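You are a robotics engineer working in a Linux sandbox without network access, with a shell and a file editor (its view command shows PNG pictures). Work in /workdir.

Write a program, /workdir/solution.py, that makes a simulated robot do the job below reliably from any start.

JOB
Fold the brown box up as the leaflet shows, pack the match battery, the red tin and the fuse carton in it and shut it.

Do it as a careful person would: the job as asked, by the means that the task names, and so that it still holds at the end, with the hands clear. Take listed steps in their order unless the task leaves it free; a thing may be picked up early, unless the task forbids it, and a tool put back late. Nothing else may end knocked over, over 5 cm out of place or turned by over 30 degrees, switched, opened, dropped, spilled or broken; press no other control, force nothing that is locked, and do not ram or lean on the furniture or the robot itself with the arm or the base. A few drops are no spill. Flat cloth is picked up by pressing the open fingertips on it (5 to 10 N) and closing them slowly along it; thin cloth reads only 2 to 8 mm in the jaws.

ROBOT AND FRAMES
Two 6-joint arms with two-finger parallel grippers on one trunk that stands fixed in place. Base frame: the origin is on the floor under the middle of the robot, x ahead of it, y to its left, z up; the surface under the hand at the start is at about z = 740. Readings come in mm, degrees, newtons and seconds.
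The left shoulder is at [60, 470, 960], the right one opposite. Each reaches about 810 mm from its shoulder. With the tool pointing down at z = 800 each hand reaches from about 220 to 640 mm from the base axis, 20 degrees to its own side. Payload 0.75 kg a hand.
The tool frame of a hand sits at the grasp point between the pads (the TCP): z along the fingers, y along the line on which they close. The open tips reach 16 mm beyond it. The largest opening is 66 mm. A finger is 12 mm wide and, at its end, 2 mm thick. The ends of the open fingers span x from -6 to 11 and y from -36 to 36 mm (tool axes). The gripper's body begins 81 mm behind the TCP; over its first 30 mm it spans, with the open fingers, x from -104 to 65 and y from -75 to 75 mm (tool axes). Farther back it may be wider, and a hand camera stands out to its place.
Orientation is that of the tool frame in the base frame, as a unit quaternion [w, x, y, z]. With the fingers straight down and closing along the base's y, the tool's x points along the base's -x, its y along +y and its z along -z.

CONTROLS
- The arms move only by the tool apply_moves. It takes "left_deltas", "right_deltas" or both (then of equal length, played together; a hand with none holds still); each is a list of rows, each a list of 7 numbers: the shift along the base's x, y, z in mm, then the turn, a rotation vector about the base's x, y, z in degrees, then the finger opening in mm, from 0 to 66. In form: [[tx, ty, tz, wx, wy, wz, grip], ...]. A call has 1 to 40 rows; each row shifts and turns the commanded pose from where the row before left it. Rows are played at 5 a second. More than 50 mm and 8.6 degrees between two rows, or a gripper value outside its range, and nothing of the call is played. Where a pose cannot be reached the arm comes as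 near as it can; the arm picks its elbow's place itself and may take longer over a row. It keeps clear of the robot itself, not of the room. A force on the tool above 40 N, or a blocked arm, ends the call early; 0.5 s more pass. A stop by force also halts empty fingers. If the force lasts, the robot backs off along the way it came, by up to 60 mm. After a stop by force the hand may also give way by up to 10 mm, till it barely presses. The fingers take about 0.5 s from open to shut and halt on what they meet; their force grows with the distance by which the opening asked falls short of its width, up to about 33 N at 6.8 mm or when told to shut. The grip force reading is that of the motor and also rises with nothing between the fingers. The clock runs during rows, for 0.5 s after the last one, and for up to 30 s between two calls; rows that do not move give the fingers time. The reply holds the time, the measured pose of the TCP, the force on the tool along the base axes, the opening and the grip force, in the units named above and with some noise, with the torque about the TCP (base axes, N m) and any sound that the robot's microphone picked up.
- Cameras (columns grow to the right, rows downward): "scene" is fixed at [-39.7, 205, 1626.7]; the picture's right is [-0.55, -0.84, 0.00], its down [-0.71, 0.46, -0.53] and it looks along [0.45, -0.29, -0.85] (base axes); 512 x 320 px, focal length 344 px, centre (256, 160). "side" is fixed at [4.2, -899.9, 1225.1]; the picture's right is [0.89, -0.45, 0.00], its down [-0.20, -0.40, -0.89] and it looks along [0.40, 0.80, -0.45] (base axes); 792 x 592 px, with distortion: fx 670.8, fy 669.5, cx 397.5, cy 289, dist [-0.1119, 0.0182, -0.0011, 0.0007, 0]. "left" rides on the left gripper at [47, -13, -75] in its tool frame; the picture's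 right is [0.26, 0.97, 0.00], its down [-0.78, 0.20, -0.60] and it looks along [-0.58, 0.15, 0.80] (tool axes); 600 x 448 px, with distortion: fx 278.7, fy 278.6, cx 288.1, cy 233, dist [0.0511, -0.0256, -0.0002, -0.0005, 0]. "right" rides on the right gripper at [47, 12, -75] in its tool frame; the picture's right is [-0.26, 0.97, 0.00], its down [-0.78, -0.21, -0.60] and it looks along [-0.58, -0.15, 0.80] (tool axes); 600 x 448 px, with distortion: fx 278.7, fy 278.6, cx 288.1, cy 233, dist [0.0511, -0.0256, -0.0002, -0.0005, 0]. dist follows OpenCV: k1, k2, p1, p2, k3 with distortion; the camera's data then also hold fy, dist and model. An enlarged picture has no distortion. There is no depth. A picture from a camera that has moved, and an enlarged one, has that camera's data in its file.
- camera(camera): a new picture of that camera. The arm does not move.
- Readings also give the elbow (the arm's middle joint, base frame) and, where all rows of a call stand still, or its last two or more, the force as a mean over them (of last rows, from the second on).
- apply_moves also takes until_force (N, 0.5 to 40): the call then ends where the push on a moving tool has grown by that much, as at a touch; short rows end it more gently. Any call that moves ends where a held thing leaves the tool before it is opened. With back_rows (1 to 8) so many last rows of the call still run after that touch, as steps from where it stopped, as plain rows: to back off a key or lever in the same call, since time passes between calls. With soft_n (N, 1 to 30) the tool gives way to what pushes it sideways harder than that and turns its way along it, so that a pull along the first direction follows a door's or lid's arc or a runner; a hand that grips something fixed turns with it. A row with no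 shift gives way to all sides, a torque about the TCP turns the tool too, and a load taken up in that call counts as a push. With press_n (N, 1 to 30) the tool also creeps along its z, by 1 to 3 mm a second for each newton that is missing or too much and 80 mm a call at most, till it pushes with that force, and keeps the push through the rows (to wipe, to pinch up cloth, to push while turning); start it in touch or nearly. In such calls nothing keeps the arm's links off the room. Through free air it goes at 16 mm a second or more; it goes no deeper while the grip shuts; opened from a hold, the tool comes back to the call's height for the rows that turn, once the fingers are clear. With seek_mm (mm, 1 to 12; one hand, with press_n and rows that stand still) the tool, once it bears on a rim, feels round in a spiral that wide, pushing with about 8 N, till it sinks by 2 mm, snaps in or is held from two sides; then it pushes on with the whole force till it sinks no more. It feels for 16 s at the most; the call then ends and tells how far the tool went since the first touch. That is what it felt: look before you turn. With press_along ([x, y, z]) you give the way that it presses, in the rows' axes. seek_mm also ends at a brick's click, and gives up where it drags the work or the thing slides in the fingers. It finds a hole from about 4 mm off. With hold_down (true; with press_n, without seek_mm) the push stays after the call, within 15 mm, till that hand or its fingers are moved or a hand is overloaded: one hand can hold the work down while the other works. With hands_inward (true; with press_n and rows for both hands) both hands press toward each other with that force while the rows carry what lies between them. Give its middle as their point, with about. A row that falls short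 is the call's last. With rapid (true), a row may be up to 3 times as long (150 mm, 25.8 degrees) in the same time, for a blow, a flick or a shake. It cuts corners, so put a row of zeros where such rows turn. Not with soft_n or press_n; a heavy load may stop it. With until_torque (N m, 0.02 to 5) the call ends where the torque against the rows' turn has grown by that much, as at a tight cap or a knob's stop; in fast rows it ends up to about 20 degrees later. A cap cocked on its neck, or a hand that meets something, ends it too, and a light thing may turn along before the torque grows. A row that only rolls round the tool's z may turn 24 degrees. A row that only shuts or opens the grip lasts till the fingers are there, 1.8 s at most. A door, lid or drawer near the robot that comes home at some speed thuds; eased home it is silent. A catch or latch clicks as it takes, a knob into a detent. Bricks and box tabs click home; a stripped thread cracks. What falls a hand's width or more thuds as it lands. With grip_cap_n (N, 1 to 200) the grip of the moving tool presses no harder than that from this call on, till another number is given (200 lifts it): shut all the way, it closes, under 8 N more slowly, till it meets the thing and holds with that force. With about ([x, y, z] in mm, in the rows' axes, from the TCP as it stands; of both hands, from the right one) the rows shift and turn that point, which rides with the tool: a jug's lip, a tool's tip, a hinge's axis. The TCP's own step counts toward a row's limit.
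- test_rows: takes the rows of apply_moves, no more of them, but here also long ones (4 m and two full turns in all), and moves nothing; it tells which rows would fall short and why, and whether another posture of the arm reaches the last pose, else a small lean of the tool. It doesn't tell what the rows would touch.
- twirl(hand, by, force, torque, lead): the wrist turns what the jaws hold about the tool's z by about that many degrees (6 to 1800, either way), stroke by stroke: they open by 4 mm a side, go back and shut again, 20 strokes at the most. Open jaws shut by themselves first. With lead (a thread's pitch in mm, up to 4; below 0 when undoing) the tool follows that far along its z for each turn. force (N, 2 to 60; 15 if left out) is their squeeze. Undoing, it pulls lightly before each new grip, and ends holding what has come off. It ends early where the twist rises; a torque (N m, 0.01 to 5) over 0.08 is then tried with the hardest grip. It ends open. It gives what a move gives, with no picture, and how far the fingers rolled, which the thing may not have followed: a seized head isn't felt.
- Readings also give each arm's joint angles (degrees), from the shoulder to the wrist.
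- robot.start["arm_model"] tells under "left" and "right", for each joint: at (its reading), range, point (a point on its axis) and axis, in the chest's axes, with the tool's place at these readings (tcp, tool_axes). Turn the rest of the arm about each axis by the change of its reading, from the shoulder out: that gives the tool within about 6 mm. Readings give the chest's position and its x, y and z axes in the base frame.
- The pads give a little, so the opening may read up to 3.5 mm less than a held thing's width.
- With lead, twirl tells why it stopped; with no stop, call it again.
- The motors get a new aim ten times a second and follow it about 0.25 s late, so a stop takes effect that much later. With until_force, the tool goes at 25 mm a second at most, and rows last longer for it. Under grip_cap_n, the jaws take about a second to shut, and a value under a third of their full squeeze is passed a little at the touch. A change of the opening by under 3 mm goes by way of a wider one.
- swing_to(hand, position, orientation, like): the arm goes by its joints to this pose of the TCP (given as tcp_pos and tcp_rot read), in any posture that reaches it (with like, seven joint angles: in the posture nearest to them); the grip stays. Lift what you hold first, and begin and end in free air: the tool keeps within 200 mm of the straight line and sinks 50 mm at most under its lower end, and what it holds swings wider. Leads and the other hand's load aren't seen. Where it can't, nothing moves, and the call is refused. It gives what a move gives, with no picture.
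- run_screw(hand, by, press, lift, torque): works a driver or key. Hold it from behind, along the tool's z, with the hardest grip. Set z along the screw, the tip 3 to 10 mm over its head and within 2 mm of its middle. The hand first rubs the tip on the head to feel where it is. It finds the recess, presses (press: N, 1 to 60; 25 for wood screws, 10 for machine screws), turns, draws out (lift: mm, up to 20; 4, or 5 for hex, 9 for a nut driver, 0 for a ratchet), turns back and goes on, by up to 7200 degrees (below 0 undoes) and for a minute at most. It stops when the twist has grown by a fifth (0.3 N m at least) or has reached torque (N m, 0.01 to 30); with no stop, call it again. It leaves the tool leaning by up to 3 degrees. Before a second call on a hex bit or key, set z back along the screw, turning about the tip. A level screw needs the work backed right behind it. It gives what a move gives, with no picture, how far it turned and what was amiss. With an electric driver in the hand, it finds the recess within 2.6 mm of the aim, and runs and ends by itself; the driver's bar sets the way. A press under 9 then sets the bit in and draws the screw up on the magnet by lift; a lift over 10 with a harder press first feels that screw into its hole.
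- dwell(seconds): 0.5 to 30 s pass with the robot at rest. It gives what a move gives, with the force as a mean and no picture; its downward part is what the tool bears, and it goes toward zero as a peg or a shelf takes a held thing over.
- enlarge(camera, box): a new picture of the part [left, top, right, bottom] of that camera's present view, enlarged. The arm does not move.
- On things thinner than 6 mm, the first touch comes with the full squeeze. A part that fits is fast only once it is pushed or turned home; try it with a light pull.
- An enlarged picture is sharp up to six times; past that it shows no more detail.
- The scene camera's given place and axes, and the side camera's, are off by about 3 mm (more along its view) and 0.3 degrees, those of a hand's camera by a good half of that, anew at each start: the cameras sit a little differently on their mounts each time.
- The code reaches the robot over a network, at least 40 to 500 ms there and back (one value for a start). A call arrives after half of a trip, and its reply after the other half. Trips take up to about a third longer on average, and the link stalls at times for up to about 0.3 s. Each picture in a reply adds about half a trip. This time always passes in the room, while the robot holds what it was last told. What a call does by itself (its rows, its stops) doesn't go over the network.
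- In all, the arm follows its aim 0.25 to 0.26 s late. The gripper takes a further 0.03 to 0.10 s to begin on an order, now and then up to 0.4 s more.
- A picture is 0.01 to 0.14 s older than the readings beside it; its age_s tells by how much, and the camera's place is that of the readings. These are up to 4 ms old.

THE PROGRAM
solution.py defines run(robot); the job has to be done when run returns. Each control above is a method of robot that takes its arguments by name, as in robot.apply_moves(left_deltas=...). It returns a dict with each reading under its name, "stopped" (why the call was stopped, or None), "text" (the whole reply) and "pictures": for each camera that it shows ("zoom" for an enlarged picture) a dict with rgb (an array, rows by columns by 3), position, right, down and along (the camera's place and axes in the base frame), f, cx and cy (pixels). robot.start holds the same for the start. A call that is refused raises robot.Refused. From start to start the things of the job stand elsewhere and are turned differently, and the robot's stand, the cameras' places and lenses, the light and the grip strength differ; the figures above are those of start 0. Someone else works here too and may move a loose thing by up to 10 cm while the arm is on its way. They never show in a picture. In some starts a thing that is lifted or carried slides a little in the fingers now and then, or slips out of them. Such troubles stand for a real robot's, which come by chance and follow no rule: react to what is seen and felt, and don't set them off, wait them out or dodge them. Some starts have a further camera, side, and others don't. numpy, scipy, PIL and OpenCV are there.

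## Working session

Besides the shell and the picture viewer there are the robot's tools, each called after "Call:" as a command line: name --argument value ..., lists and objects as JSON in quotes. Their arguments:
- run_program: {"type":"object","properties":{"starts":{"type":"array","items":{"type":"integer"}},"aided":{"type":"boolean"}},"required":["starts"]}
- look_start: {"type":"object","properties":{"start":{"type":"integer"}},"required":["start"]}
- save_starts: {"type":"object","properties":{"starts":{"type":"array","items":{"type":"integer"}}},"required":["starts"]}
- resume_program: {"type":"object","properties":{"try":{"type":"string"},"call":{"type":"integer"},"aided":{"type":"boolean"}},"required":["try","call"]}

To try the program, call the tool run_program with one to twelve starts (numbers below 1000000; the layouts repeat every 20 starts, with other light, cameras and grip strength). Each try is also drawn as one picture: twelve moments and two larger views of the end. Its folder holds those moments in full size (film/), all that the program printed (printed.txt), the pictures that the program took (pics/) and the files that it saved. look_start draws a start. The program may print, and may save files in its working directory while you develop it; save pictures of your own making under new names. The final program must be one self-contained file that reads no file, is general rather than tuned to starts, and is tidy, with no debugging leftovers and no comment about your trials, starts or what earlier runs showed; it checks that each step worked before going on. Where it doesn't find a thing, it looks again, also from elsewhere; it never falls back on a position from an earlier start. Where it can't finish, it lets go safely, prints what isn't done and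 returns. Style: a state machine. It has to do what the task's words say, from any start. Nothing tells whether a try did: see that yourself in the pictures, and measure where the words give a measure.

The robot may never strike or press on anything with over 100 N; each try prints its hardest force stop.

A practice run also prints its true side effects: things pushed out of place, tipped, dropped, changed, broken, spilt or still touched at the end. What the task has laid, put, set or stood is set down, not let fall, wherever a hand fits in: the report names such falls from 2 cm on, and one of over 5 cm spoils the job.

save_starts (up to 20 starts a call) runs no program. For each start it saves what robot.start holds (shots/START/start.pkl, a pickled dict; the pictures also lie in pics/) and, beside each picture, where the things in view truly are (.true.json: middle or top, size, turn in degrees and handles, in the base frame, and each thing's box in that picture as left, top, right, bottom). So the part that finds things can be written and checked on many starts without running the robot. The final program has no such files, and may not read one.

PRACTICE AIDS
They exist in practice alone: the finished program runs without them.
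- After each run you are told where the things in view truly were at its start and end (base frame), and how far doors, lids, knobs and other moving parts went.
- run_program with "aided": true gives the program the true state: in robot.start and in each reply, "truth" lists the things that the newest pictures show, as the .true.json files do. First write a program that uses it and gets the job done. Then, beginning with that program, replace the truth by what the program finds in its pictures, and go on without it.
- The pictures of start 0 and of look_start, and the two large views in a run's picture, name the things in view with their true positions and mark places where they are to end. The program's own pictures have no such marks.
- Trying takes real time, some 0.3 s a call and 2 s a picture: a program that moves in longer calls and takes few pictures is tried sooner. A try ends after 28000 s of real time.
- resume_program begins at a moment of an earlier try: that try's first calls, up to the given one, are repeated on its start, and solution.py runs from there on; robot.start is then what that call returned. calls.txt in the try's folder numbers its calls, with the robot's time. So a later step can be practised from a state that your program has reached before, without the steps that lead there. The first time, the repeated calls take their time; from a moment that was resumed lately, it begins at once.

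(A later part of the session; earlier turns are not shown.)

```bash
cd /workdir && cat src/d_sight.py
```

```text
# ---------------------------------------------------------------- pictures

def sample(image, pixels, outside=0.0):
    return ndimage.map_coordinates(image, [pixels[..., 1], pixels[..., 0]], order=1, cval=outside)


def filled(shape, polygons):
    mask = np.zeros(shape, np.uint8)
    for polygon in polygons:
        cv2.fillPoly(mask, [np.round(np.clip(polygon, -2e3, 3e3) * 16).astype(np.int32)], 1, shift=4)
    return mask


class View:
    """A picture, its pixels sorted by colour, and its camera."""

    def __init__(self, picture, hand=None):
        self.focal = vec(picture["f"], picture.get("fy", picture["f"]))
        self.middle = vec(picture["cx"], picture["cy"])
        self.distortion = vec(*picture.get("dist", [0] * 5))
        self.place = vec(*picture["position"])
        self.axes = np.column_stack([picture[key] for key in ("right", "down", "along")])
        self.hand = hand
        if hand:
            place, turn = hand.read_pose
            self.joints = hand.joints
            self.place, self.axes = (self.place - place) @ turn, turn.T @ self.axes
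        self.rgb = picture["rgb"]  #D
        r, g, b = np.moveaxis(cv2.GaussianBlur(picture["rgb"].astype(np.float32), (0, 0), .7), 2, 0)
        mat = (g - r > .07 * (g + r) + 2) & (g > 1.1 * b)
        red = (r > 2.1 * g) & (r > 50)
        yellow = (r > .95 * g) & (g > .62 * r) & (b < .34 * g) & (r > 60)
        card = (r > .97 * g) & (b < .86 * r) & (r > 45) & (r - b > 22) & ~red & ~yellow
        plain = ~(mat | red | yellow | card)
        patches, _ = ndimage.label(ndimage.binary_opening(plain, iterations=2))
        border = np.r_[patches[0], patches[-1], patches[:, 0], patches[:, -1]]
        reaches_out = ndimage.binary_dilation(np.isin(patches, border[border > 0]), iterations=2)
        self.warmth = r - g
        self.mat, self.red, self.yellow, self.card = np.float32([mat, red, yellow, card])
        self.plain = np.float32(plain * np.where(reaches_out, .2, 1))

    def pose(self, errors=None):
        if not self.hand:
            return self.place, self.axes
        errors = self.hand.errors if errors is None else errors
        place, turn = self.hand.actual(self.joints, errors)
        return place + turn @ (self.place + errors[MOUNT]), turn @ turn_by(errors[AIM]) @ self.axes

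    def project(self, points, pose=None):
        """Pixels; points behind or far beside the camera come to lie well outside the picture."""
        place, axes = pose or self.pose()
        seen = (points - place) @ axes
        depth = np.maximum(seen[..., 2], np.linalg.norm(seen[..., :2], axis=-1) / 2.2 + 1e-6)
        x, y = seen[..., 0] / depth, seen[..., 1] / depth
        k1, k2, p1, p2, k3 = self.distortion
        r = np.minimum(x * x + y * y, 2)
        grow = 1 + r * (k1 + r * (k2 + r * k3))
        return self.middle + self.focal * np.stack([x * grow + 2 * p1 * x * y + p2 * (r + 2 * x * x),
                                                    y * grow + 2 * p2 * x * y + p1 * (r + 2 * y * y)], -1)

    def cover(self, thing):
        """The part of the picture that a thing fills."""
        pose, parts = self.pose(), np.arange(4)[:, None] / 4
        return filled(self.mat.shape, [
            self.project((a[:, None] + parts * (np.roll(a, -1, 0) - a)[:, None]).reshape(-1, 3), pose)
            for a in thing.corners()])

    def from_above(self, images, centre, cell, half):
        """Images of this view laid onto the level of a centre, in a square around it."""
        steps = np.arange(-half, half + 1) * cell
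        pixels = np.float32(self.project(centre + steps[:, None, None] * Y + steps[:, None] * X))
        return [cv2.remap(image, pixels, None, cv2.INTER_LINEAR) for image in images]

    def shadow(self, thing, centre, cell, half):
        """The part of such a square that a thing hides."""
        eye = self.pose()[0]
        cast = [eye + (a - eye) * (centre[2] - eye[2]) / np.minimum(a[:, 2:] - eye[2], -20)
                for a in thing.corners()]
        return filled((2 * half + 1,) * 2, [(a - centre)[:, :2] / cell + half for a in cast])

    def edges(self, pixels, normals, reach):
        """Where the card ends and the mat begins, along each normal; NaN where that is not seen."""
        steps = np.arange(-reach - 4, reach + 4.1, .5)
        line = pixels[:, None] + steps[:, None] * normals[:, None]
        warmth, card, mat = (sample(image, line) for image in (self.warmth, self.card, self.mat))
        k = np.arange(8, len(steps) - 9)
        outside = warmth[:, k + 7]
        half = (outside + np.maximum(warmth[:, k - 6], 0)) / 2
        before, after = warmth[:, k] - half, warmth[:, k + 1] - half
        crossing = (before > 0) & (after <= 0) & (card[:, k - 7] > .5) & (mat[:, k + 7] > .5)
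        offsets = np.where(crossing, steps[k] + .5 * before / np.maximum(before - after, 1e-6), np.inf)
        nearest = offsets[np.arange(len(pixels)), abs(offsets).argmin(1)]
        return np.where(np.isfinite(nearest), nearest, np.nan)


def search(thing, views, radius, turns, cell):
    """The place within a radius, and the turn, at which a thing's shape best fits the views.

    The score is 1 where all of the thing and of the ground around it is seen in every view.
    """
    points = np.concatenate(thing.corners())
    centre = vec(*thing.centre[:2], points[:, 2].mean() if isinstance(thing, Item) else TABLE)
    extent = np.linalg.norm(points - centre, axis=1).max()
    rim, half, reach = max(2, int(extent / 12 / cell)), int((1.2 * extent + 25) / cell), int(radius / cell)
    maps = [view.from_above(thing.shades(view), centre, cell, half + reach) for view in views]
    best = -np.inf, thing
    for turn in turns:
        turned, scores = thing.moved(thing.centre, thing.yaw + turn), 0
        for view, images in zip(views, maps):
            inside = view.shadow(turned, centre, cell, half)
            beside = cv2.dilate(inside, np.ones((3, 3)), iterations=rim) - inside
            for image, mask in zip(images, (inside, beside)):
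                scores += cv2.matchTemplate(image, np.float32(mask / max(1, mask.sum())), cv2.TM_CCORR)
        row, column = np.unravel_index(scores.argmax(), scores.shape)
        score = scores[row, column] / (2 * len(views))
        if score > best[0]:
            best = score, turned.moved(thing.centre + cell * vec(column - reach, row - reach, 0), turned.yaw)
    return best


def rim_points():
    """Points along the edges of all panels: the panel's number, the point and the outward normal."""
    numbers, points, normals = [], [], []
    for number, panel in enumerate(PANELS.values()):
        corners = np.array(panel.outline, float)
        for a, b in zip(corners, np.roll(corners, -1, 0)):
            count = int(norm(b - a) / 6)
            along = unit(b - a)
            normal = vec(along[1], -along[0]) * np.sign(cv2.contourArea(np.float32(corners), True))
            for part in (np.arange(count) + .5) / max(count, 1):
                numbers.append(number)
                points.append([*(a + (b - a) * part), CARD / 2])
                normals.append([*normal, 0])
    return np.array(numbers), np.array(points), np.array(normals)


RIM_PANEL, RIM, RIM_NORMAL = rim_points()


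def placed(box, panels, points):
    turns, shifts = (np.array(part)[panels] for part in zip(*box.frames().values()))
    return np.einsum("nij,nj->ni", turns, points) + shifts


class Outline:
    """Points of the box's outline against the mat, paired with where a view shows them."""

    def __init__(self, view, box, reach):
        pose = view.pose()
        points = placed(box, RIM_PANEL, RIM)
        face, outward = (placed(box, RIM_PANEL, RIM + way) - points for way in (Z, RIM_NORMAL))
        tangent = np.cross(face, outward)
        across = np.cross(points - pose[0], tangent)
        across /= np.linalg.norm(across, axis=1, keepdims=True)
        across *= np.sign((across * outward).sum(1, keepdims=True))
        edge = np.sign((across * face).sum(1, keepdims=True)) * CARD / 2
        points += edge * face
        pixels = view.project(points, pose)
        along = view.project(points + tangent, pose) - pixels
        normals = along[:, ::-1] * [1, -1] / (np.linalg.norm(along, axis=1, keepdims=True) + 1e-9)
        normals *= np.sign((normals * (view.project(points + across, pose) - pixels)).sum(1, keepdims=True))
        covered = view.cover(box)
        free = np.flatnonzero(np.all([sample(covered, pixels + step * normals, 1) == 0
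                                      for step in (2, 4, 6, min(reach, 16))], 0))
        pixels, normals = pixels[free], normals[free]
        offsets = view.edges(pixels, normals, reach)
        found = np.isfinite(offsets)
        line = pixels + np.linspace(-reach, reach, 7)[:, None, None] * normals
        belied = np.all(sample(view.mat, line) > .5, 0) | np.all(sample(view.card, line) > .5, 0)
        self.belied = int((belied & ~found).sum())
        self.view, self.panels, self.normals = view, RIM_PANEL[free[found]], normals[found]
        self.points = (RIM + edge * Z)[free[found]]
        self.pixels = pixels[found] + offsets[found, None] * self.normals
        self.scale = ((points[free[found]] - pose[0]) @ pose[1][:, 2]) / view.focal[0]

    def misses(self, box, errors):
        """By how many mm the picture's edge lies outside each point."""
        pixels = self.view.project(placed(box, self.panels, self.points), self.view.pose(errors))
        return (((self.pixels - pixels) * self.normals).sum(1) - errors[BLOOM]) * self.scale


class Sight:
    """Finds things with the hands' cameras, and learns the hands' errors from the box's outline."""

    NOISE = 2.5                           # mm, of one point of the outline; they err together

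    def __init__(self, link):
        self.link, self.hands = link, [link.left, link.right]
        self.mount = {hand: View(link.robot.start["pictures"][hand.name], hand) for hand in self.hands}
        self.forget()

    def forget(self):
        self.doubt = np.diag(np.tile(ERROR_SPREAD, 2) ** 2)
        for hand in self.hands:
            hand.errors = np.zeros(len(ERROR_SPREAD))

    def picture(self, hand):
        return View(self.link.robot.camera(camera=hand.name)["pictures"][hand.name], hand)

    def fixed_views(self):
        return [View(self.link.robot.camera(camera=name)["pictures"][name])
                for name in self.link.robot.start["pictures"] if name not in ("left", "right")]

    def view_from(self, hand, eye, target, across, haste=.7):
        """A picture from as near the eye as the hand gets, the target just over the fingers in it.

        To spare the wrist a degree of turning, the camera may stay off by `haste` mm.
        """
        mount, gaze, wrist = self.mount[hand], unit(vec(0, -.3, 1)), haste * hand.joints[5]
        eye = vec(np.clip(eye[0], 235, 460), hand.sign * min(hand.sign * eye[1], 40), eye[2])
        home = unit((hand.shoulder - eye) * [1, 1, 0])
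        shifts = [back * home - down * Z for back in range(-90, 520, 30) for down in (0, 40, 80)]
        best = np.inf, None, None
        for shift in sorted(shifts, key=norm):
            if norm(shift) < best[0] and eye[2] + shift[2] > TABLE + 190:
                along = unit(target - eye - shift)
                for flip in (1, -1):
                    right = flip * unit(across - (across @ along) * along)
                    turn = (np.column_stack([right, np.cross(along, right), along])
                            @ np.array([X, np.cross(gaze, X), gaze]) @ mount.axes.T)
                    if hand.reaches(eye + shift, turn, 8, mount.place):
                        cost = norm(shift) + haste * abs(hand.solve(eye + shift, turn, mount.place)[5] - wrist)
                        if cost < best[0]:
                            best = cost, eye + shift + turn @ (TIP - mount.place), turn
        if best[1] is not None:
            hand.travel(*best[1:], OPEN)
        return self.picture(hand)

    def adjust(self, box, views, spread, reaches):
        """Fit the box's place, the angles in `spread` and the hands' errors to the outline."""
        names, size = list(spread), len(ERROR_SPREAD)
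        count = 3 + len(names)
        prior = np.r_[box.centre[:2], box.yaw, [box.angle[name] for name in names],
                      self.hands[0].errors, self.hands[1].errors]
        weight = np.diag(np.r_[vec(30, 30, 8, *spread.values()) ** -2, np.zeros(2 * size)])
        weight[count:, count:] = np.linalg.inv(self.doubt)

        def shaped(x):
            return box.moved(x[:2], x[2]).bent(**dict(zip(names, x[3:count])))

        def linearised(outline, x):
            first = count + size * self.hands.index(outline.view.hand)
            misses, slopes = outline.misses(shaped(x), x[first:first + size]), np.zeros((len(x), len(outline.scale)))
            for i in [*range(count), *range(first, first + size)]:
                y = x + .01 * np.eye(len(x))[i]
                slopes[i] = (outline.misses(shaped(y), y[first:first + size]) - misses) / .01
            return misses, slopes.T

        x = prior
        for reach in reaches:
            misses, slopes = map(np.concatenate, zip(*[linearised(Outline(view, shaped(x), reach), x)
                                                       for view in views]))
            change = np.zeros(len(x))
            for _ in range(8):
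                trust = self.NOISE ** -2 / (1 + ((misses + slopes @ change) / max(1, reach / 4)) ** 2)
                information = slopes.T @ (trust[:, None] * slopes) + weight
                change = -np.linalg.solve(information, slopes.T @ (trust * misses) + weight @ (x - prior))
            x = x + change
            self.hands[0].errors, self.hands[1].errors = x[count:].reshape(2, size)
        return shaped(x), np.linalg.inv(information)[count:, count:]

    @staticmethod
    def agreement(box, views, reach=6, within=2.5):
        """How many points of the outline the views bear out, and how many they belie."""
        outlines = [Outline(view, box, reach) for view in views]
        misses = np.concatenate([o.misses(box, o.view.hand.errors) for o in outlines])
        near = int((abs(misses) < within).sum())
        say("   agree", near, len(misses) - near, sum(o.belied for o in outlines), "mm %.1f" % np.median(np.r_[abs(misses), 0]))  #D
        return near, len(misses) - near + sum(o.belied for o in outlines)

    def fit(self, box, views, loose=(), reaches=(12, 8, 5, 5)):
        """The box as the views show it, or None; the loose panels may stand at any angle."""
        before, expected = [hand.errors for hand in self.hands], box.angle
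        spread = {name: 12 if name in loose else 4 for name in PANELS if name in loose or box.angle[name]}
        for _ in range(2 if loose else 1):
            for name in loose:
                box = self.swung(box, views, name, expected[name])
            self.hands[0].errors, self.hands[1].errors = before
            box, doubt = self.adjust(box, views, spread, reaches)
        seen, belied = self.agreement(box, views)
        if seen > max(30, 2.5 * belied):
            self.doubt = doubt + np.diag(np.tile(ERROR_SPREAD / 50, 2) ** 2)
            return box
        self.hands[0].errors, self.hands[1].errors = before
        return None

    @staticmethod
    def covered(box, views):
        """How much more card than mat the box covers."""
        return sum(float((view.cover(box) * (view.card - view.mat)).sum()) for view in views)

    def swung(self, box, views, name, expected):
        """The box with one panel at the angle at which it covers the card best."""
        return max([box.bent(**{name: angle}) for angle in (expected, *range(0, 115, 6))],
                   key=lambda bent: self.covered(bent, views) - 3 * abs(bent.angle[name] - expected))

    def opened(self, box, views):
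        """The box with its back wall and lid at the angles at which they cover the card best."""
        return max([box.bent(back=back, lid=lid) for back in range(0, 91, 10) for lid in range(0, 91, 10)
                    if abs(back - lid) <= 40],
                   key=lambda bent: self.covered(bent, views) + 10 * (bent.angle["back"] + bent.angle["lid"]))

    def confirm(self, hand, thing):
        """Make sure, just before touching a thing, that it still lies where it was seen."""
        view = self.picture(hand)
        if isinstance(thing, Box):
            seen, belied = self.agreement(thing, [view], 16, 7)
            stayed = belied <= max(12, seen)
        else:
            score, found = search(thing, [view], 24, (0,), 2)
            say("   glance %.2f" % score, found.centre - thing.centre)  #D
            stayed = score > .25 and norm(found.centre - thing.centre) < 10
        if not stayed:
            raise Trouble("a thing is no longer where it was seen")
```

```bash
cd /workdir && cat src/g_job.py src/z_dev.py; cat mk.sh s.sh d.sh
```

```text
# ---------------------------------------------------------------- the job

class State(Enum):
    FIND = "find the blank"
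    MAKE_ROOM = "make room for folding"
    FAR_SIDE = "raise the far side wall"
    NEAR_SIDE = "raise the near side wall"
    EARS = "turn the four ears in"
    CREASE_INNER = "crease the inner wall"
    FRONT = "roll the front wall over and lock it"
    FAR_WING = "raise the far wing"
    NEAR_WING = "raise the near wing"
    FLAP = "raise the flap"
    PACK = "pack the battery, the tin and the carton"
    SHUT = "shut the lid"
    DONE = "done"


MOST_TRIES = {State.MAKE_ROOM: 12, State.PACK: 16}
USUAL_TRIES = 6

# Where the box must stand (x, y, yaw, and how exactly) for the hands to reach what they work on.
FAR_STATION, NEAR_STATION, EAR_STATION = (335, -200, 0, 10), (408, -230, 0, 10), (375, -230, 0, 10)
FRONT_STATION, FAR_WING_STATION, NEAR_WING_STATION = (368, 0, -5, 10), (368, 0, -5, 22), (372, 40, 8, 10)
LID_STATION = (360, 48, 8, 22)
WORK_ZONE = (560, 215)       # the box and the hands need the table short of this x and y
EASY_REACH = 550             # from the shoulder, with the fingers straight down
PARKING = [vec(x, 268, TABLE) for x in range(270, 531, 10)]
RESTING = {"left": vec(290, 340, TABLE + 190), "right": vec(290, -480, TABLE + 190)}
EARS = ("near back ear", "far back ear", "far front ear", "near front ear")

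# To learn a hand's errors: where on the blank it looks, from which side, how far off and how high,
# and how the picture is turned.
LEARNING_VIEWS = [(-70, 0, 40, 380, 0), (60, 70, 140, 300, 55), (-200, 70, 120, 240, 80),
                  (-70, 0, 240, 280, -80), (-200, -70, 140, 300, -50), (100, -70, 120, 230, -20),
                  (-70, 180, 60, 330, 30)]


class Job:
    """Each state is the method of its name, and returns the state that comes next."""

    def __init__(self, robot):
        self.link = Link(robot)
        self.left, self.right = self.link.left, self.link.right
        self.sight = Sight(self.link)
        self.box = Box(vec(370, -130, TABLE), 0)
        self.seen_by = []         # the hands that have seen the box since it was last touched
        self.loose = []           # the panels that were worked on since then
        self.items = [Item("match battery", (96, 34, 19), "plain", (0, -38)),
                      Item("red tin", (50, 50, 22), "red", (-42, 22)),
                      Item("fuse carton", (62, 42, 21), "yellow", (38, 22))]

    def run(self, state=State.FIND):
        tries, reason = Counter(), ""
        while state is not State.DONE and tries[state] < MOST_TRIES.get(state, USUAL_TRIES):
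            tries[state] += 1
            if checkpoint(self, state): return  #D
            try:
                state = getattr(self, state.name.lower())()
            except (Trouble, self.link.robot.Refused) as trouble:
                say("TROUBLE", trouble)  #D
                reason = f" ({trouble})"
                self.seen_by = []
                with suppress(Trouble):
                    self.let_go()
        with suppress(Trouble):
            self.let_go()
            self.rest(self.left)
            self.rest(self.right)
        if state is State.DONE:
            print("The box is folded, packed and shut.")
        else:
            left = list(State)[list(State).index(state):-1]
            print(f"Not done{reason}: " + "; ".join(step.value for step in left))

    # ------------------------------------------------------------ what the states share

    def let_go(self):
        for hand in (self.left, self.right):
            if hand.at()[2] < self.link.clear_height - 30 or hand.squeeze > 4:
                hand.let_go(min(OPEN, hand.gap + 22))
                hand.rise(self.link.clear_height)

    def rest(self, hand):
        spot = RESTING[hand.name]
        if norm(hand.at() - spot) > 60:
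            hand.travel(spot, hand.easiest(spot, upright(-X)), OPEN)

    def other(self, hand):
        return self.left if hand is self.right else self.right

    def touched(self, *panels, **angles):
        """The box has been handled: it may have shifted, and these panels have moved."""
        self.box = self.box.bent(**angles)
        self.seen_by, self.loose = [], list(dict.fromkeys([*self.loose, *panels, *angles]))

    def survey(self, hand, name, attempt):
        """Two pictures of the box, from either side of a panel's crease."""
        box, panel = self.box, PANELS[name]
        middle, pivot = box.at(0, -70), box.at(*panel.pivot)
        out = about_z(40 * attempt) @ box.way(*panel.outward)
        eyes = [(middle - 80 * out + 370 * Z, middle), (pivot + 50 * out + 340 * Z, (middle + pivot) / 2)]
        self.rest(self.other(hand))
        return [self.sight.view_from(hand, eye, target, box.way(0, 1)) for eye, target in eyes]

    def look(self, hands, name):
        """Find out how the box stands now, unless these hands have seen that."""
        if all(hand in self.seen_by for hand in hands):
            return
        for attempt in range(3):
            views = [view for hand in hands for view in self.survey(hand, name, attempt)]
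            if attempt:
                _, self.box = search(self.box, views + self.sight.fixed_views(), 300, range(-90, 91, 6), 8)
            if "lid" in self.loose:
                self.box = self.sight.opened(self.box, views)
            _, box = search(self.box, views, 130, range(-24, 25, 3), 4)
            box = self.sight.fit(box, views, self.loose)
            keep(self, views, box)  #D
            if box:
                self.box, self.seen_by, self.loose = box, list(hands), []
                self.link.clear_height = np.concatenate(box.corners())[:, 2].max(initial=TABLE + 55) + 30
                return
        raise Trouble("the box is not to be seen")

    def confirmer(self, hand, thing):
        return lambda: self.sight.confirm(hand, thing)

    def slide(self, there):
        """Move the box by a side wall that stands, or else by pressing on it."""
        hand, box = self.right, self.box
        self.rest(self.left)
        for name in self.walls:
            for along in (0, 40, -40):
                crease = Crease(hand, box, name, along)
                goal = crease.hauled(box, there, 18, 15 if name == "far side" else 0)
                if all(point[0] > 250 and hand.reaches(point + up * Z, turn, 6) for up in (0, 60)
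                       for point, turn in ((crease.line, crease.straight), (goal.point, goal.turn))):
                    held = crease.pinch(box.angle[name], 18, self.confirmer(hand, box))
                    self.touched(name)
                    if held:
                        self.box = there
                        hand.move(goal, step=16, swing=3)
                        note('hauled', hand)  #D
                        hand.settle(goal.point, goal.turn, within=4)
                        note('hauled', hand)  #D
                    crease.leave()
                    return
        for v in (-30, 30, -110, -200):
            spot, shift = box.at(0, v, CARD), there.centre - box.centre
            turn = hand.easiest(spot, upright(box.way(1, 0)))
            if hand.reaches(spot, turn, 6) and hand.reaches(spot + shift, turn, 6):
                press_on(hand, spot, turn, 30, 16, self.confirmer(hand, box))
                self.box = box.moved(there.centre, box.yaw)
                self.touched()
                drag(hand, shift, 16)
                return
        raise Trouble("the box lies out of reach")

    @property
    def walls(self):
        """The side walls that stand."""
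        return [name for name in ("near side", "far side") if self.box.angle[name] > 55]

    def bring(self, station, name, hands):
        """Have the box stand at a station, seen by these hands. The flat blank keeps its turn."""
        self.look(self.seen_by or hands, name)
        x, y, yaw, within = station
        for slack in within * vec(1, 1.5, 2):
            there = (self.box.moved((x, y), yaw) if self.walls
                     else self.box.moved((x, np.clip(self.box.centre[1], y - 100, y)), self.box.yaw))
            if norm(self.box.centre - there.centre) < slack and abs(self.box.yaw - there.yaw) < slack / 2:
                self.look(hands, name)
                return
            self.look([self.right], name)
            self.slide(there)
            self.look(hands, name)
        raise Trouble("the box does not slide")

    def stand(self, name, station, enough, hold=None, squash=None, along=0):
        """Fold a panel up until it keeps at least the angle `enough`. Tells whether it does."""
        self.look(self.seen_by or [self.right], name)
        if self.box.angle[name] < enough:
            self.bring(station, name, [self.right])
            rest, crease = self.box.angle[name], Crease(self.right, self.box, name, along)
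            crease.land(rest, self.confirmer(self.right, self.box))
            self.touched(name)
            if (rest >= LYING or crease.break_in()) and crease.stand_up(rest < LYING):
                self.touched(**{name: enough + 6})
                if hold:
                    crease.overbend(47, hold)
                if squash:
                    crease.squash(squash)
            crease.leave()
            self.look([self.right], name)
        return self.box.angle[name] >= enough

    def scan_items(self, items, attempt):
        """Look for items over the whole table."""
        self.rest(self.right)
        across = about_z(25 * attempt) @ Y
        views = [self.sight.view_from(self.left, vec(x, y, TABLE + 370), vec(x + 50, y - 30, TABLE), across)
                 for x, y in ((270, 200 - 100 * attempt), (460, 200 - 100 * attempt))]
        views += self.sight.fixed_views()
        for item in items:
            item.centre = vec(430, 130, TABLE)
            score, found = search(item, views, 330, [0] if item.round else range(0, 180, 15), 4)
            item.centre, item.yaw = found.centre, found.yaw
            say("scan", item.name, "%.2f" % score, item.centre, item.yaw)  #D

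    def spot(self, item, view, radius):
        """Tells whether a view shows an item within a radius of where it was, and notes its place."""
        _, found = search(item, [view], radius, [0] if item.round else range(0, 180, 10), 3)
        found.centre[2] = TABLE + CARD * self.inside(found, 0)
        score, found = search(found, [view], 12, [0] if item.round else range(-8, 9, 2), 1)
        item_note(self, found, score, view)  #D
        if score > .5:
            item.centre, item.yaw = found.centre, wrap(found.yaw, 180)
        return score > .5

    def locate(self, item):
        for attempt in range(4):
            if attempt or item.centre is None:
                self.scan_items([item], max(0, attempt - 1))
            self.rest(self.right)
            eye = item.centre + vec(-30, 0, 260)
            if self.spot(item, self.sight.view_from(self.left, eye, item.centre, Y), 130):
                return
        raise Trouble(f"the {item.name} is not to be seen")

    def inside(self, item, margin):
        """Whether an item lies on the box's floor, by a margin clear of its walls."""
        return bool(np.all(abs(self.box.local(item.footprint)[:, :2]) < vec(101.5, 83) - margin))

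    def others(self, item):
        return [other for other in self.items if other is not item and other.centre is not None]

    def move_item(self, item, turn, spot, yaw, lift):
        if not pick_up(self.left, item, turn, self.confirmer(self.left, item)):
            raise Trouble(f"the {item.name} was missed")
        if carry(self.left, item, turn, spot, yaw, lift):
            item.centre, item.yaw = spot, yaw
        else:
            item.centre = vec(*self.left.at()[:2], TABLE)
            self.locate(item)

    def park(self, item):
        """Put an item aside, well within reach; one that lies too far to be gripped is drawn nearer."""
        hand, others = self.left, self.others(item)
        turn = grasp(hand, item, others, (0, 8, 16))
        if turn is not None:
            spot = max(PARKING, key=lambda spot: min(clearance(spot, others), 220) - norm(spot - item.centre) / 20)
            self.move_item(item, turn, spot, 0, 34)
            return
        top, home = item.centre + item.size[2] * Z, unit((hand.shoulder - item.centre) * [1, 1, 0])
        turn = hand.leaned_to_reach([top, top + 30 * Z], upright(home))
        shift = home * max(30, norm((hand.shoulder - item.centre)[:2]) - EASY_REACH)
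        press_on(hand, top + 4 * Z, turn, 16, 12, self.confirmer(hand, item))
        item.centre = item.centre + shift
        self.touched()
        drag(hand, shift, 12)

    # ------------------------------------------------------------ the states

    def find(self):
        """Find the blank, and learn each hand's errors from several pictures of it."""
        self.sight.forget()
        views = self.sight.fixed_views() + [self.sight.picture(hand) for hand in (self.left, self.right)]
        _, box = search(Box(vec(370, -130, TABLE), 0), views, 320, range(-180, 180, 4), 7)
        views = []
        for hand in (self.left, self.right):
            self.rest(self.other(hand))
            for v, side, distance, height, spin in LEARNING_VIEWS:
                target = box.at(0, v)
                back = about_z(side) @ unit((hand.shoulder - target) * [1, 1, 0])
                views.append(self.sight.view_from(hand, target + distance * back + height * Z, target,
                                                  about_z(spin) @ box.way(0, 1), .01))
        found = self.sight.fit(box, views, reaches=(50, 40, 30, 20, 12, 8, 5, 5))
        keep(self, views, found, box)  #D
        if not found:
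            raise Trouble("the blank is not to be seen")
        self.box, self.seen_by = found, [self.left, self.right]
        return State.MAKE_ROOM

    def make_room(self):
        if any(item.centre is None for item in self.items):
            self.bring(FAR_STATION, "far side", [self.right])
            self.scan_items(self.items, 0)
        for item in sorted(self.items, key=lambda item: norm(item.centre - self.left.shoulder)):
            if (np.any(np.all(item.footprint[:, :2] < WORK_ZONE, 1))
                    or norm((item.centre - self.left.shoulder)[:2]) > EASY_REACH + 20):
                self.locate(item)
                self.park(item)
                return State.MAKE_ROOM
        return State.FAR_SIDE

    def far_side(self):
        done = self.stand("far side", FAR_STATION, 74, hold=.5, squash=163)
        return State.NEAR_SIDE if done else State.FAR_SIDE

    def near_side(self):
        done = self.stand("near side", NEAR_STATION, 74, hold=.5, squash=163)
        return State.EARS if done else State.NEAR_SIDE

    def ears(self):
        self.bring(EAR_STATION, "front", [self.right, self.left])
        ears = [name for name in EARS if self.box.angle[name] < 70]
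        if not ears:
            return State.CREASE_INNER
        self.sight.confirm(self.left, self.box)
        pin(self.left, self.box.at(0, 184, CARD), self.box.way(0, -1), 42, OPEN)
        self.touched()
        for name in ears:
            self.box.angle[name] = twist_ear(self.right, self.box, name)
        self.left.let_go()
        done = all(self.box.angle[name] >= 70 for name in EARS)
        return State.CREASE_INNER if done else State.EARS

    def crease_inner(self):
        done = self.stand("inner", EAR_STATION, 33)
        return State.FRONT if done else State.CREASE_INNER

    def front(self):
        self.bring(FRONT_STATION, "front", [self.left, self.right])
        roll = Roll(self.link, self.box)
        self.sight.confirm(self.right, self.box)
        pin(self.right, self.box.at(0, -35, CARD), self.box.way(0, 1), 30, 18)
        self.touched(front=50, top=30, inner=75)
        roll.push_up()
        rolled = roll.roll_over()
        self.right.let_go()
        self.right.rise(TABLE + 90)
        if rolled and roll.lock():
            self.box, self.loose = self.box.bent(front=90, top=80, inner=100), ["front"]
        self.left.let_go(20, 2)
        self.left.let_go(40, 0)
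        self.left.rise(TABLE + 110)
        self.look([self.right], "front")
        return State.FAR_WING if self.box.angle["front"] > 78 else State.FRONT

    def far_wing(self):
        done = self.stand("far wing", FAR_WING_STATION, 80, hold=.5, squash=163)
        return State.NEAR_WING if done else State.FAR_WING

    def near_wing(self):
        done = self.stand("near wing", NEAR_WING_STATION, 80, hold=.5, squash=163)
        return State.FLAP if done else State.NEAR_WING

    def flap(self):
        done = self.stand("flap", LID_STATION, 58, hold=.5)
        return State.PACK if done else State.FLAP

    def pack(self):
        self.bring(LID_STATION, "base", [self.left])
        for item in self.items:
            if not self.inside(item, 6):
                self.locate(item)
                turn = grasp(self.left, item, self.others(item), (0, 8))
                if turn is None:
                    self.park(item)
                elif not self.inside(item, 6):
                    self.move_item(item, turn, self.box.at(*item.berth, CARD), self.box.yaw, 64)
                return State.PACK
        self.touched()
        self.look([self.right, self.left], "base")
        view = self.sight.view_from(self.left, self.box.at(-20, 20, 300), self.box.centre, self.box.way(0, 1))
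        for item in self.items:
            if not self.spot(item, view, 90):
                self.locate(item)
        return State.SHUT if all(self.inside(item, 6) for item in self.items) else State.PACK

    def shut(self):
        self.look([self.right, self.left], "base")
        raised = self.box.angle["back"] + self.box.angle["lid"]
        if raised < 150:
            self.bring(LID_STATION, "base", [self.right, self.left])
        lid = Lid(self.link, self.box)
        self.sight.confirm(self.left, self.box)
        self.touched("back", "lid")
        if raised < 150:
            lid.hold_box()
            if raised < 25:
                lid.lift()
            if raised < 55:
                lid.raise_from_behind()
            else:
                self.right.travel(self.box.at(0, -290, 140), lid.rolled(self.right, 62), 0)
            lid.push_back_wall()
            lid.fold_over()
            lid.release_box()
            lid.tuck()
            lid.withdraw()
        else:
            lid.press_home()
        self.look([self.left], "near side")
        return State.DONE if self.box.angle["back"] + self.box.angle["lid"] > 173 else State.SHUT


def run(robot):
    Job(robot).run()

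import pickle, os, json, sys
np.set_printoptions(precision=1, suppress=True, linewidth=220)
TRUE={'left side':'far side','right side':'near side','left front ear':'far front ear','right front ear':'near front ear','left back ear':'far back ear','right back ear':'near back ear','front wall':'front','wall top':'top','inner wall':'inner','back wall':'back','lid':'lid','left lid wing':'far wing','right lid wing':'near wing','lid flap':'flap'}
OUT=open('dbg.txt','w'); TRACE=open('trace.pkl','wb'); DEV={'n':0,'ang':{},'job':None,'k':0,'last':{}}
def say(*a): print(*a,file=OUT,flush=True)
class Spy:
    def __init__(s,robot): s.r=robot; s.start=robot.start; s.Refused=robot.Refused; s.take(robot.start)
    def take(s,r):
        if 'clock' in r: DEV['clock']=r['clock']
        for t in r.get('truth',[]):
            if t['name'][10:] in TRUE: DEV['ang'][TRUE[t['name'][10:]]]=t['now']
            else: DEV[t['name']]=t
    def __getattr__(s,k):
        def f(**kw):
            r=getattr(s.r,k)(**kw); DEV['n']+=1; s.take(r)
            j=DEV['job']; TRACE.write(pickle.dumps((DEV['n'],k,kw,{a:b for a,b in r.items() if a not in('pictures','truth','text')},j and [(h.command,h.aim,h.lead,h.strain) for h in (j.left,j.right)]))); TRACE.flush()
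            extra=[l for l in r['text'].split('\n') if not l.startswith(('left_','right_','chest','clock','left joints','right joints','stops so far','force stops'))]
            if extra and k=='apply_moves': say('   >>',DEV['n'],' | '.join(extra)[:240])
            return r
        return f
def short(n): return ''.join(w[0] for w in n.split()) if ' ' in n else n
def state(every=False):
    if 'brown box' not in DEV: return ''
    t=DEV['brown box']; a=DEV['ang']; ch={k:v for k,v in a.items() if abs(v-(0 if every else DEV['last'].get(k,0)))>1.5}; DEV['last'].update(ch)
    return ' '.join(f'{short(k)}:{v:.0f}' for k,v in ch.items())+f" | {t['centre'][0]:.0f} {t['centre'][1]:.0f} {t['yaw']%360-180:.0f}"+(f" tilt {t['tilt']}" if t['tilt'] else '')
def note(tag,hand,tool=TIP):
    b=DEV['job'].box; say(DEV['n'],DEV.get('clock'),hand.name[0].upper(),tag,b.local(hand.at(tool)),'F',(hand.force@about_z(b.yaw)).round(),'g',hand.gap,hand.squeeze,state(),*(['load',hand.load()] if LOAD else []))
def crease_note(s,tag):
    h=s.hand; g=h.gap; M=np.array([s.out,s.axis,Z]); z=h.pose[1][:,2]; H=s.line
    say(DEV['n'],DEV.get('clock'),' ',tag,'in',(M@(h.at(s.inner(g))-H))[::2],'out',(M@(h.at(s.outer(g))-H))[::2],'phi %.0f'%atan2(z@s.out,-z[2]),'F',(M@h.force).round(),'g',g,h.squeeze,state())
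Crease.note=crease_note
def slim(v): return dict(rgb=cv2.imencode('.png',v.rgb)[1],hand=v.hand and v.hand.name,**{k:getattr(v,k,None) for k in('focal','middle','distortion','place','axes','joints')})
def keep(job,views,box,guess=None):
    DEV['k']+=1; g=guess or job.box
    pickle.dump(dict(views=[slim(v) for v in views],box=box and vars(box),guess=vars(g),loose=job.loose,errors=[h.errors for h in job.sight.hands],doubt=job.sight.doubt,truth=(DEV.get('brown box'),dict(DEV['ang']))),open(f"look{DEV['k']:02d}.pkl",'wb'))
    say(DEV['n'],DEV.get('clock'),f"LOOK {DEV['k']}",'FAILED' if not box else ' '.join(f'{short(k)}:{v:.0f}' for k,v in box.angle.items() if v)+f' | {box.centre[0]:.1f} {box.centre[1]:.1f} {box.yaw:.1f}','  TRUE',state(True))
    if guess: say('  L',job.left.errors,'\n  R',job.right.errors)
def item_note(job,it,score,view):
    t=DEV.get(it.name); DEV['k']+=1; pickle.dump(dict(views=[slim(view)],item=vars(it),errors=[h.errors for h in job.sight.hands]),open(f"item{DEV['k']:02d}.pkl",'wb'))
    say(DEV['n'],'SPOT',DEV['k'],it.name,'%.2f'%score,it.centre,'%.0f'%wrap(it.yaw,180),*(['TRUE',t['centre'],wrap(t['yaw']+90*('batt' in it.name),180),t.get('tilt')] if t else []))
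def checkpoint(job,state):
    say('=====',DEV['n'],DEV.get('clock'),state.name)
    pickle.dump(dict(state=state.name,box=vars(job.box),seen=[h.name for h in job.seen_by],loose=job.loose,items=[vars(i) for i in job.items],errors=[h.errors for h in job.sight.hands],doubt=job.sight.doubt,clear=job.link.clear_height,mount=[(job.sight.mount[h].place,job.sight.mount[h].axes) for h in job.sight.hands],cams=list(job.link.robot.start['pictures'])),open(f"cp{DEV['n']+BASE:04d}.pkl",'wb'))
    DEV.setdefault('tries',Counter())[state.name]+=1
    return state.name==STOP or (CAP and DEV['tries'][state.name]>{'MAKE_ROOM':10,'PACK':9}.get(state.name,CAP))
BASE=0; LOAD=False; CAP=4; STOP=None; RESUME=None
def run(robot):
    global BASE
    spy=Spy(robot); state=State.FIND
    if RESUME:
        BASE=RESUME[1]; C=pickle.load(open(f'/workdir/runs/{RESUME[0]}/cp{BASE:04d}.pkl','rb')); S=pickle.load(open(f"/workdir/runs/{RESUME[0]}/start.pkl",'rb'))
        r=spy.dwell(seconds=.5) if 'left_tcp_pos' not in robot.start else robot.start
        spy.start={**S,**{k:v for k,v in r.items() if k!='pictures'}}
    pickle.dump({k:v for k,v in spy.start.items()},open('start.pkl','wb'))
    job=DEV['job']=Job(spy)
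    if RESUME:
        state=State[C['state']]; job.box=Box(**C['box']); job.seen_by=[getattr(job,n) for n in C['seen']]; job.loose=C['loose']
        for i,d in zip(job.items,C['items']): i.centre,i.yaw=d['centre'],d['yaw']
        job.left.errors,job.right.errors=C['errors']; job.sight.doubt=C['doubt']; job.link.clear_height=C['clear']
        for h,m in zip(job.sight.hands,C['mount']): job.sight.mount[h].place,job.sight.mount[h].axes=m
    job.run(state)
# usage: sh mk.sh [STOP] [run call]
cd /workdir/src; cat a_*.py b_*.py c_*.py d_*.py e_*.py f_*.py g_*.py z_dev.py > ../solution.py; cd ..
[ -n "$1" ] && echo "STOP='$1'" >> solution.py
[ -n "$2" ] && echo "RESUME=('$2',$3)" >> solution.py
python3 -m py_compile solution.py; python3 -m pyflakes solution.py 2>/dev/null | head
# usage: sh s.sh [run]  : overview of a run
for d in $(ls -d runs/${1:-$(ls runs | tail -1 | cut -c1-3)}*); do echo "#### $d"; grep "=====\|TROUBLE\|>>\|FAILED\|SPOT\|scan" $d/dbg.txt | grep -v "held thing" | cut -c1-${W:-150}; grep LOOK $d/dbg.txt | tail -1 | cut -c1-260; cat $d/printed.txt | tail -8; done
# usage: sh d.sh [pattern of run dir] 
for d in $(ls -d runs/${1:-$(ls runs | tail -1 | cut -c1-3)}*); do echo "#### $d"; grep -v "agree\|^  [LR] \[" $d/dbg.txt | sed -n "/===.*${2:-}/,\$p" | cut -c1-${W:-170}; done
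```

```bash
cd /workdir && cat src/c_arm.py
```

```text
# ---------------------------------------------------------------- arms

JOINTS = [0, 1, 3, 4, 5, 6]                               # the readings that belong to real joints
JOINT_RANGE = vec([-175, 175], [-104, 69], [22, 178], [-175, 175], [-105, 124], [-172, 172])
JOINT_SLACK = vec(.15, .65, .42, .2, .3, .22)             # how far friction lets a joint trail
JOINT_STIFFNESS = vec(90, 330, 300, 35, 150, 10)          # N m per radian
UPPER_ARM, FOREARM, WRIST = vec(59.55, 0, 300), 300.0, 200.0
TIP = vec(2.5, 0, 16)                                     # between the fingertips, in tool axes
OPEN = 66.0
FULL_GRIP = 200

# A hand's errors: of its joint readings, of its shoulder's place, of its camera's place and aim,
# and the pixels by which its pictures make the card look wider.
OFFSETS, STAND, MOUNT, AIM, BLOOM = slice(0, 6), slice(6, 9), slice(9, 12), slice(12, 15), 15
ERROR_SPREAD = vec(1.2, .7, .7, 3, 3, 3, 6, 6, 2, 1.2, 1.2, 2, .25, .25, .1, 1)


@dataclass
class Goal:
    """The tool's point `tool` at `point`; what is left out stays as it is.

    The tool then pushes with `force` at its point `bearing` and twists with `torque` (N m).
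    """
    point: np.ndarray = None
    turn: np.ndarray = None
    grip: float = None
    force: np.ndarray = (0, 0, 0)
    torque: np.ndarray = (0, 0, 0)
    tool: np.ndarray = tuple(TIP)
    bearing: np.ndarray = None
    rows: int = 1


class Arm:
    """Kinematics and elasticity of one arm."""

    def __init__(self, name, model, chest):
        self.name = name
        self.sign = 1 if name == "right" else -1
        self.shoulder = chest + vec(*model["point"][0][:2], 0)

    def chain(self, q):
        """The tool's place and turn, and a point and the axis of each joint."""
        s = self.sign
        waist = about_z(s * q[0])
        elbow = self.shoulder + waist @ about_y(q[1]) @ UPPER_ARM
        forearm = waist @ about_y(q[1] + q[2])
        wrist = elbow + FOREARM * forearm[:, 2]
        rolled = forearm @ about_z(s * q[3])
        turn = rolled @ about_y(q[4]) @ about_z(s * q[5])
        points = np.array([self.shoulder, self.shoulder, elbow, wrist, wrist, wrist])
        axes = np.array([s * Z, waist[:, 1], waist[:, 1], s * forearm[:, 2], rolled[:, 1],
                         s * turn[:, 2]])
        return wrist + WRIST * turn[:, 2], turn, points, axes

    def forward(self, q):
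        return self.chain(q)[:2]

    def inverse(self, place, turn):
        """The joint angles for a pose of the TCP, or None where it is too far."""
        d = place - WRIST * turn[:, 2] - self.shoulder
        upper, crook = norm(UPPER_ARM), atan2(UPPER_ARM[0], UPPER_ARM[2])
        c = (d @ d - upper ** 2 - FOREARM ** 2) / (2 * upper * FOREARM)
        if abs(c) > 1:
            return None
        bend, waist = np.degrees(np.arccos(c)), atan2(d[1], d[0])
        lift = (atan2(norm(d[:2]), d[2]) - crook
                - atan2(FOREARM * sin(bend), upper + FOREARM * cos(bend)))
        m = (about_z(waist) @ about_y(lift + bend + crook)).T @ turn
        return vec(self.sign * waist, lift, bend + crook, self.sign * atan2(m[1, 2], m[0, 2]),
                   atan2(norm(m[:2, 2]), m[2, 2]), self.sign * atan2(m[2, 1], -m[2, 0]))

    def give(self, q, point, force, torque):
        """By how much the joints' aims must lead to push and twist like this at a point."""
        _, _, points, axes = self.chain(q)
        moments = np.cross((point - points) / 1000, force) + torque
        return np.degrees((axes * moments).sum(1) / JOINT_STIFFNESS)


class Hand(Arm):
    """Moves one arm, allowing for its joints' offsets, softness and friction."""

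    def __init__(self, link, name):
        start = link.robot.start
        super().__init__(name, start["arm_model"][name], vec(*start["chest position"]).round(-1))
        self.link = link
        self.errors = np.zeros(len(ERROR_SPREAD))
        self.grip = min(OPEN, self.gap)
        self.run = np.zeros(6)            # each joint's last travel in one direction
        self.aim = self.strain = self.lead = self.command = None
        self.reckon(self.load())

    def reading(self, what):
        return self.link.reply[f"{self.name}_{what}"]

    @property
    def gap(self):
        return self.reading("finger_gap")

    @property
    def squeeze(self):
        return self.reading("gripper_force")

    @property
    def pinches(self):
        """Whether there is card between the shut fingers."""
        return .8 < self.gap < 12

    @property
    def force(self):
        return vec(*self.reading("force"))

    @property
    def read_pose(self):
        w, x, y, z = self.reading("tcp_rot")
        return vec(*self.reading("tcp_pos")), Rotation.from_quat([x, y, z, w]).as_matrix()

    @property
    def joints(self):
        read = vec(*self.reading("joint angles"))[JOINTS]
        finer = self.inverse(*self.read_pose)
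        return finer if finer is not None and abs(finer - read).max() < 1.5 else read

    def actual(self, joints, errors=None):
        """Where the tool truly is at these joint readings."""
        errors = self.errors if errors is None else errors
        place, turn = self.forward(joints + errors[OFFSETS])
        return place + errors[STAND], turn

    def solve(self, point, turn, tool=TIP):
        """The joint readings at which the tool's point truly lies there, or None."""
        q = self.inverse(point - turn @ tool - self.errors[STAND], turn)
        return None if q is None else q - self.errors[OFFSETS]

    @property
    def pose(self):
        return self.actual(self.joints)

    def at(self, tool=TIP):
        place, turn = self.pose
        return place + turn @ tool

    def load(self):
        """How far the joints' aims lead them, going by the force reading."""
        q = self.joints
        return self.give(q, self.forward(q)[0], -self.force, -vec(*self.reading("torque")))

    def reckon(self, lead, strain=0):
        """Take the arm to be where it reads, its aim leading by friction and strain."""
        self.aim, self.lead, self.strain = self.joints, lead + np.zeros(6), strain + np.zeros(6)
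        self.command = self.aim + self.lead + self.strain

    @staticmethod
    def leeway(q):
        """How far the joints are from the ends of their ranges, and the elbow from straight."""
        return -np.inf if q is None else min(*(q - JOINT_RANGE[:, 0]), *(JOINT_RANGE[:, 1] - q))

    def reaches(self, point, turn, margin=3, tool=TIP):
        return self.leeway(self.solve(point, turn, tool)) > margin

    def leaned_to_reach(self, points, turn, tool=TIP):
        """The turn, tipped away from the shoulder by as much as it takes to reach all points."""
        away = (np.mean(points, 0) - self.shoulder) * [1, 1, 0]
        for angle in range(0, 55, 3):
            tipped = self.easiest(points[0], leaning(turn, away, angle))
            if all(self.reaches(point, tipped, 6, tool) for point in points):
                return tipped
        raise Trouble(f"the {self.name} hand cannot reach {np.round(points[0])}")

    def steps(self, goal, step, swing):
        """Joint readings on the way to a goal: a straight way, where the joints' ranges allow it."""
        q0 = self.aim
        place, turn0 = self.actual(q0)
        point0 = place + turn0 @ goal.tool
        point1 = point0 if goal.point is None else goal.point
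        turn1 = turn0 if goal.turn is None else goal.turn
        q1 = self.solve(point1, turn1, goal.tool)
        if q1 is None:
            raise Trouble(f"the {self.name} hand cannot reach {np.round(point1)}")
        change = turn_vector(turn1 @ turn0.T)
        wide = min(abs(q1[5] - q0[5]), abs(q1[5] - q0[5] + q1[3] - q0[3])) > 100
        angle = max(norm(change), abs(q1[5] - q0[5]) if wide else 0)
        count = int(max(goal.rows, np.ceil(norm(point1 - point0) / step), np.ceil(angle / swing)))
        parts = np.arange(1, count + 1) / count
        by_joints = q0 + (q1 - q0) * parts[:, None]
        straight = [self.solve(point0 + (point1 - point0) * part,
                               self.actual(q)[1] if wide else turn_by(change * part) @ turn0, goal.tool)
                    for part, q in zip(parts, by_joints)]
        margin = min(2, self.leeway(q0), self.leeway(q1)) - 1
        return zip(parts, straight if all(self.leeway(q) > margin for q in straight) else by_joints)

    def rows(self, goals, step, swing, friction, pace):
        """The rows for some goals, and for each row the goal that it serves."""
        rows, owners = [], []
        place, turn = self.forward(self.command)
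        self.run = np.zeros(6)
        for number, goal in enumerate(goals):
            self.grip = self.grip if goal.grip is None else float(np.clip(goal.grip, 0, OPEN))
            bearing = goal.tool if goal.bearing is None else goal.bearing
            strain0, lead0 = self.strain, self.lead
            for part, aim in self.steps(goal, step, swing):
                q = aim + self.errors[OFFSETS]
                tcp, axes = self.forward(q)
                wanted = self.give(q, tcp + axes @ bearing, vec(*goal.force), vec(*goal.torque))
                strain = strain0 + (wanted - strain0) * part
                change = aim + strain - self.aim - self.strain
                self.run = np.where(self.run * change < 0, change, self.run + change)
                if friction:
                    self.lead = np.clip(self.lead + 8 * change,
                                        np.minimum(-JOINT_SLACK, .7 * self.lead),
                                        np.maximum(JOINT_SLACK, .7 * self.lead))
                else:
                    self.lead = lead0 * (1 - part)
                self.aim, self.strain, self.command = aim, strain, aim + strain + self.lead
                next_place, next_turn = self.forward(self.command)
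                shift, change = next_place - place, turn_vector(next_turn @ turn.T)
                count = int(max(1, np.ceil(norm(shift) / 49 / pace), np.ceil(norm(change) / 8.5 / pace)))
                rows += [[*(shift / count).tolist(), *(change / count).tolist(), self.grip]] * count
                owners += [number] * count
                place, turn = next_place, next_turn
        return rows, owners

    def push(self, *goals, step=30, swing=6, friction=False, persist=False, **options):
        """Go on from the last goal, in touch with something. Tells whether all rows ran.

        With `persist`, a panel that slides out of the fingers does not end the move.
        """
        for _ in range(16):
            rows, owners = self.rows(goals, step, swing, friction, 2 if options.get("rapid") else 1)
            played = self.link.play(self, rows, **options)
            if played == len(rows):
                return True
            self.reckon(self.load())
            if not (persist and self.link.lost_hold):
                break
            goals = goals[owners[played]:]
        return False

    def bear(self, *goals, **options):
        """Like push, but from where the tool is and with the force that it feels now."""
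        self.reckon(0, self.load())
        return self.push(*goals, **options)

    def move(self, *goals, **options):
        """Move through free air."""
        done = self.push(*goals, friction=True, **options)
        if done:
            trailing = np.clip(self.command - self.joints, -JOINT_SLACK, JOINT_SLACK)
            self.reckon(np.where(abs(self.run) > 3 * JOINT_SLACK, JOINT_SLACK * np.sign(self.run),
                                 trailing))
        return done

    def settle(self, point, turn, tool=TIP, within=1.5):
        """Move through free air, and correct until the tool is there."""
        for _ in range(4):
            self.move(Goal(point, turn, tool=tool))
            if norm(self.at(tool) - point) < within:
                break

    def easiest(self, point, turn):
        """Of a turn and the same one with the fingers swapped, that with the wrist less wound up."""
        def winding(choice):
            q = self.solve(point, choice)
            return np.inf if q is None else abs(q[5])
        return min(turn, turn @ about_z(180), key=winding)

    def over(self, height):
        """The goal of rising to a height, and of drawing in as far as it takes to reach that."""
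        place, turn = self.actual(self.aim)
        point, home = vec(*(place + turn @ TIP)[:2], height), unit((self.shoulder - place) * [1, 1, 0])
        back = next((back for back in range(0, 100, 5) if self.reaches(point + back * home, turn, 0)), 0)
        return Goal(point + back * home)

    def rise(self, height):
        if self.at()[2] < height:
            self.reckon(self.load())
            self.move(self.over(height))

    def travel(self, point, turn, grip=None, tool=TIP):
        """Go up, across and down to a point."""
        clear = self.link.clear_height
        goals = [self.over(clear)] if self.at()[2] < clear - 15 else []
        goals += [Goal(vec(*point[:2], max(clear, point[2])), turn, grip, tool=tool), Goal(point, tool=tool)]
        self.move(*goals, step=45, swing=11, rapid=True, grip_cap_n=FULL_GRIP)

    def let_go(self, grip=None, rise=3):
        """Stop pressing, and open the fingers."""
        self.bear(Goal(self.at() + rise * Z, rows=2), Goal(grip=grip, rows=2), grip_cap_n=FULL_GRIP)

    def stay(self, seconds):
        self.link.reply = self.link.robot.dwell(seconds=seconds)


class Link:
    """The robot and its newest readings."""

    def __init__(self, robot):
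        self.robot = robot
        self.reply = robot.start
        self.clear_height = TABLE + 85        # fingertips pass over the box at this height
        self.clicks = 0
        self.left, self.right = Hand(self, "left"), Hand(self, "right")

    @property
    def lost_hold(self):
        return "left the tool" in self.reply["text"]

    def play(self, hand, rows, **options):
        """Tells how many rows were done."""
        for first in range(0, len(rows), 40):
            self.reply = self.robot.apply_moves(
                **{f"{hand.name}_deltas": rows[first:first + 40]}, **options)
            self.clicks += "".join(re.findall(r"heard:.*", self.reply["text"])).count("click")
            if self.reply["stopped"] or "out of reach" in self.reply["text"]:
                row = re.search(r"row (\d+)", self.reply["text"])
                return min(len(rows), first + int(row[1])) - 1 if row else first
        return len(rows)
```

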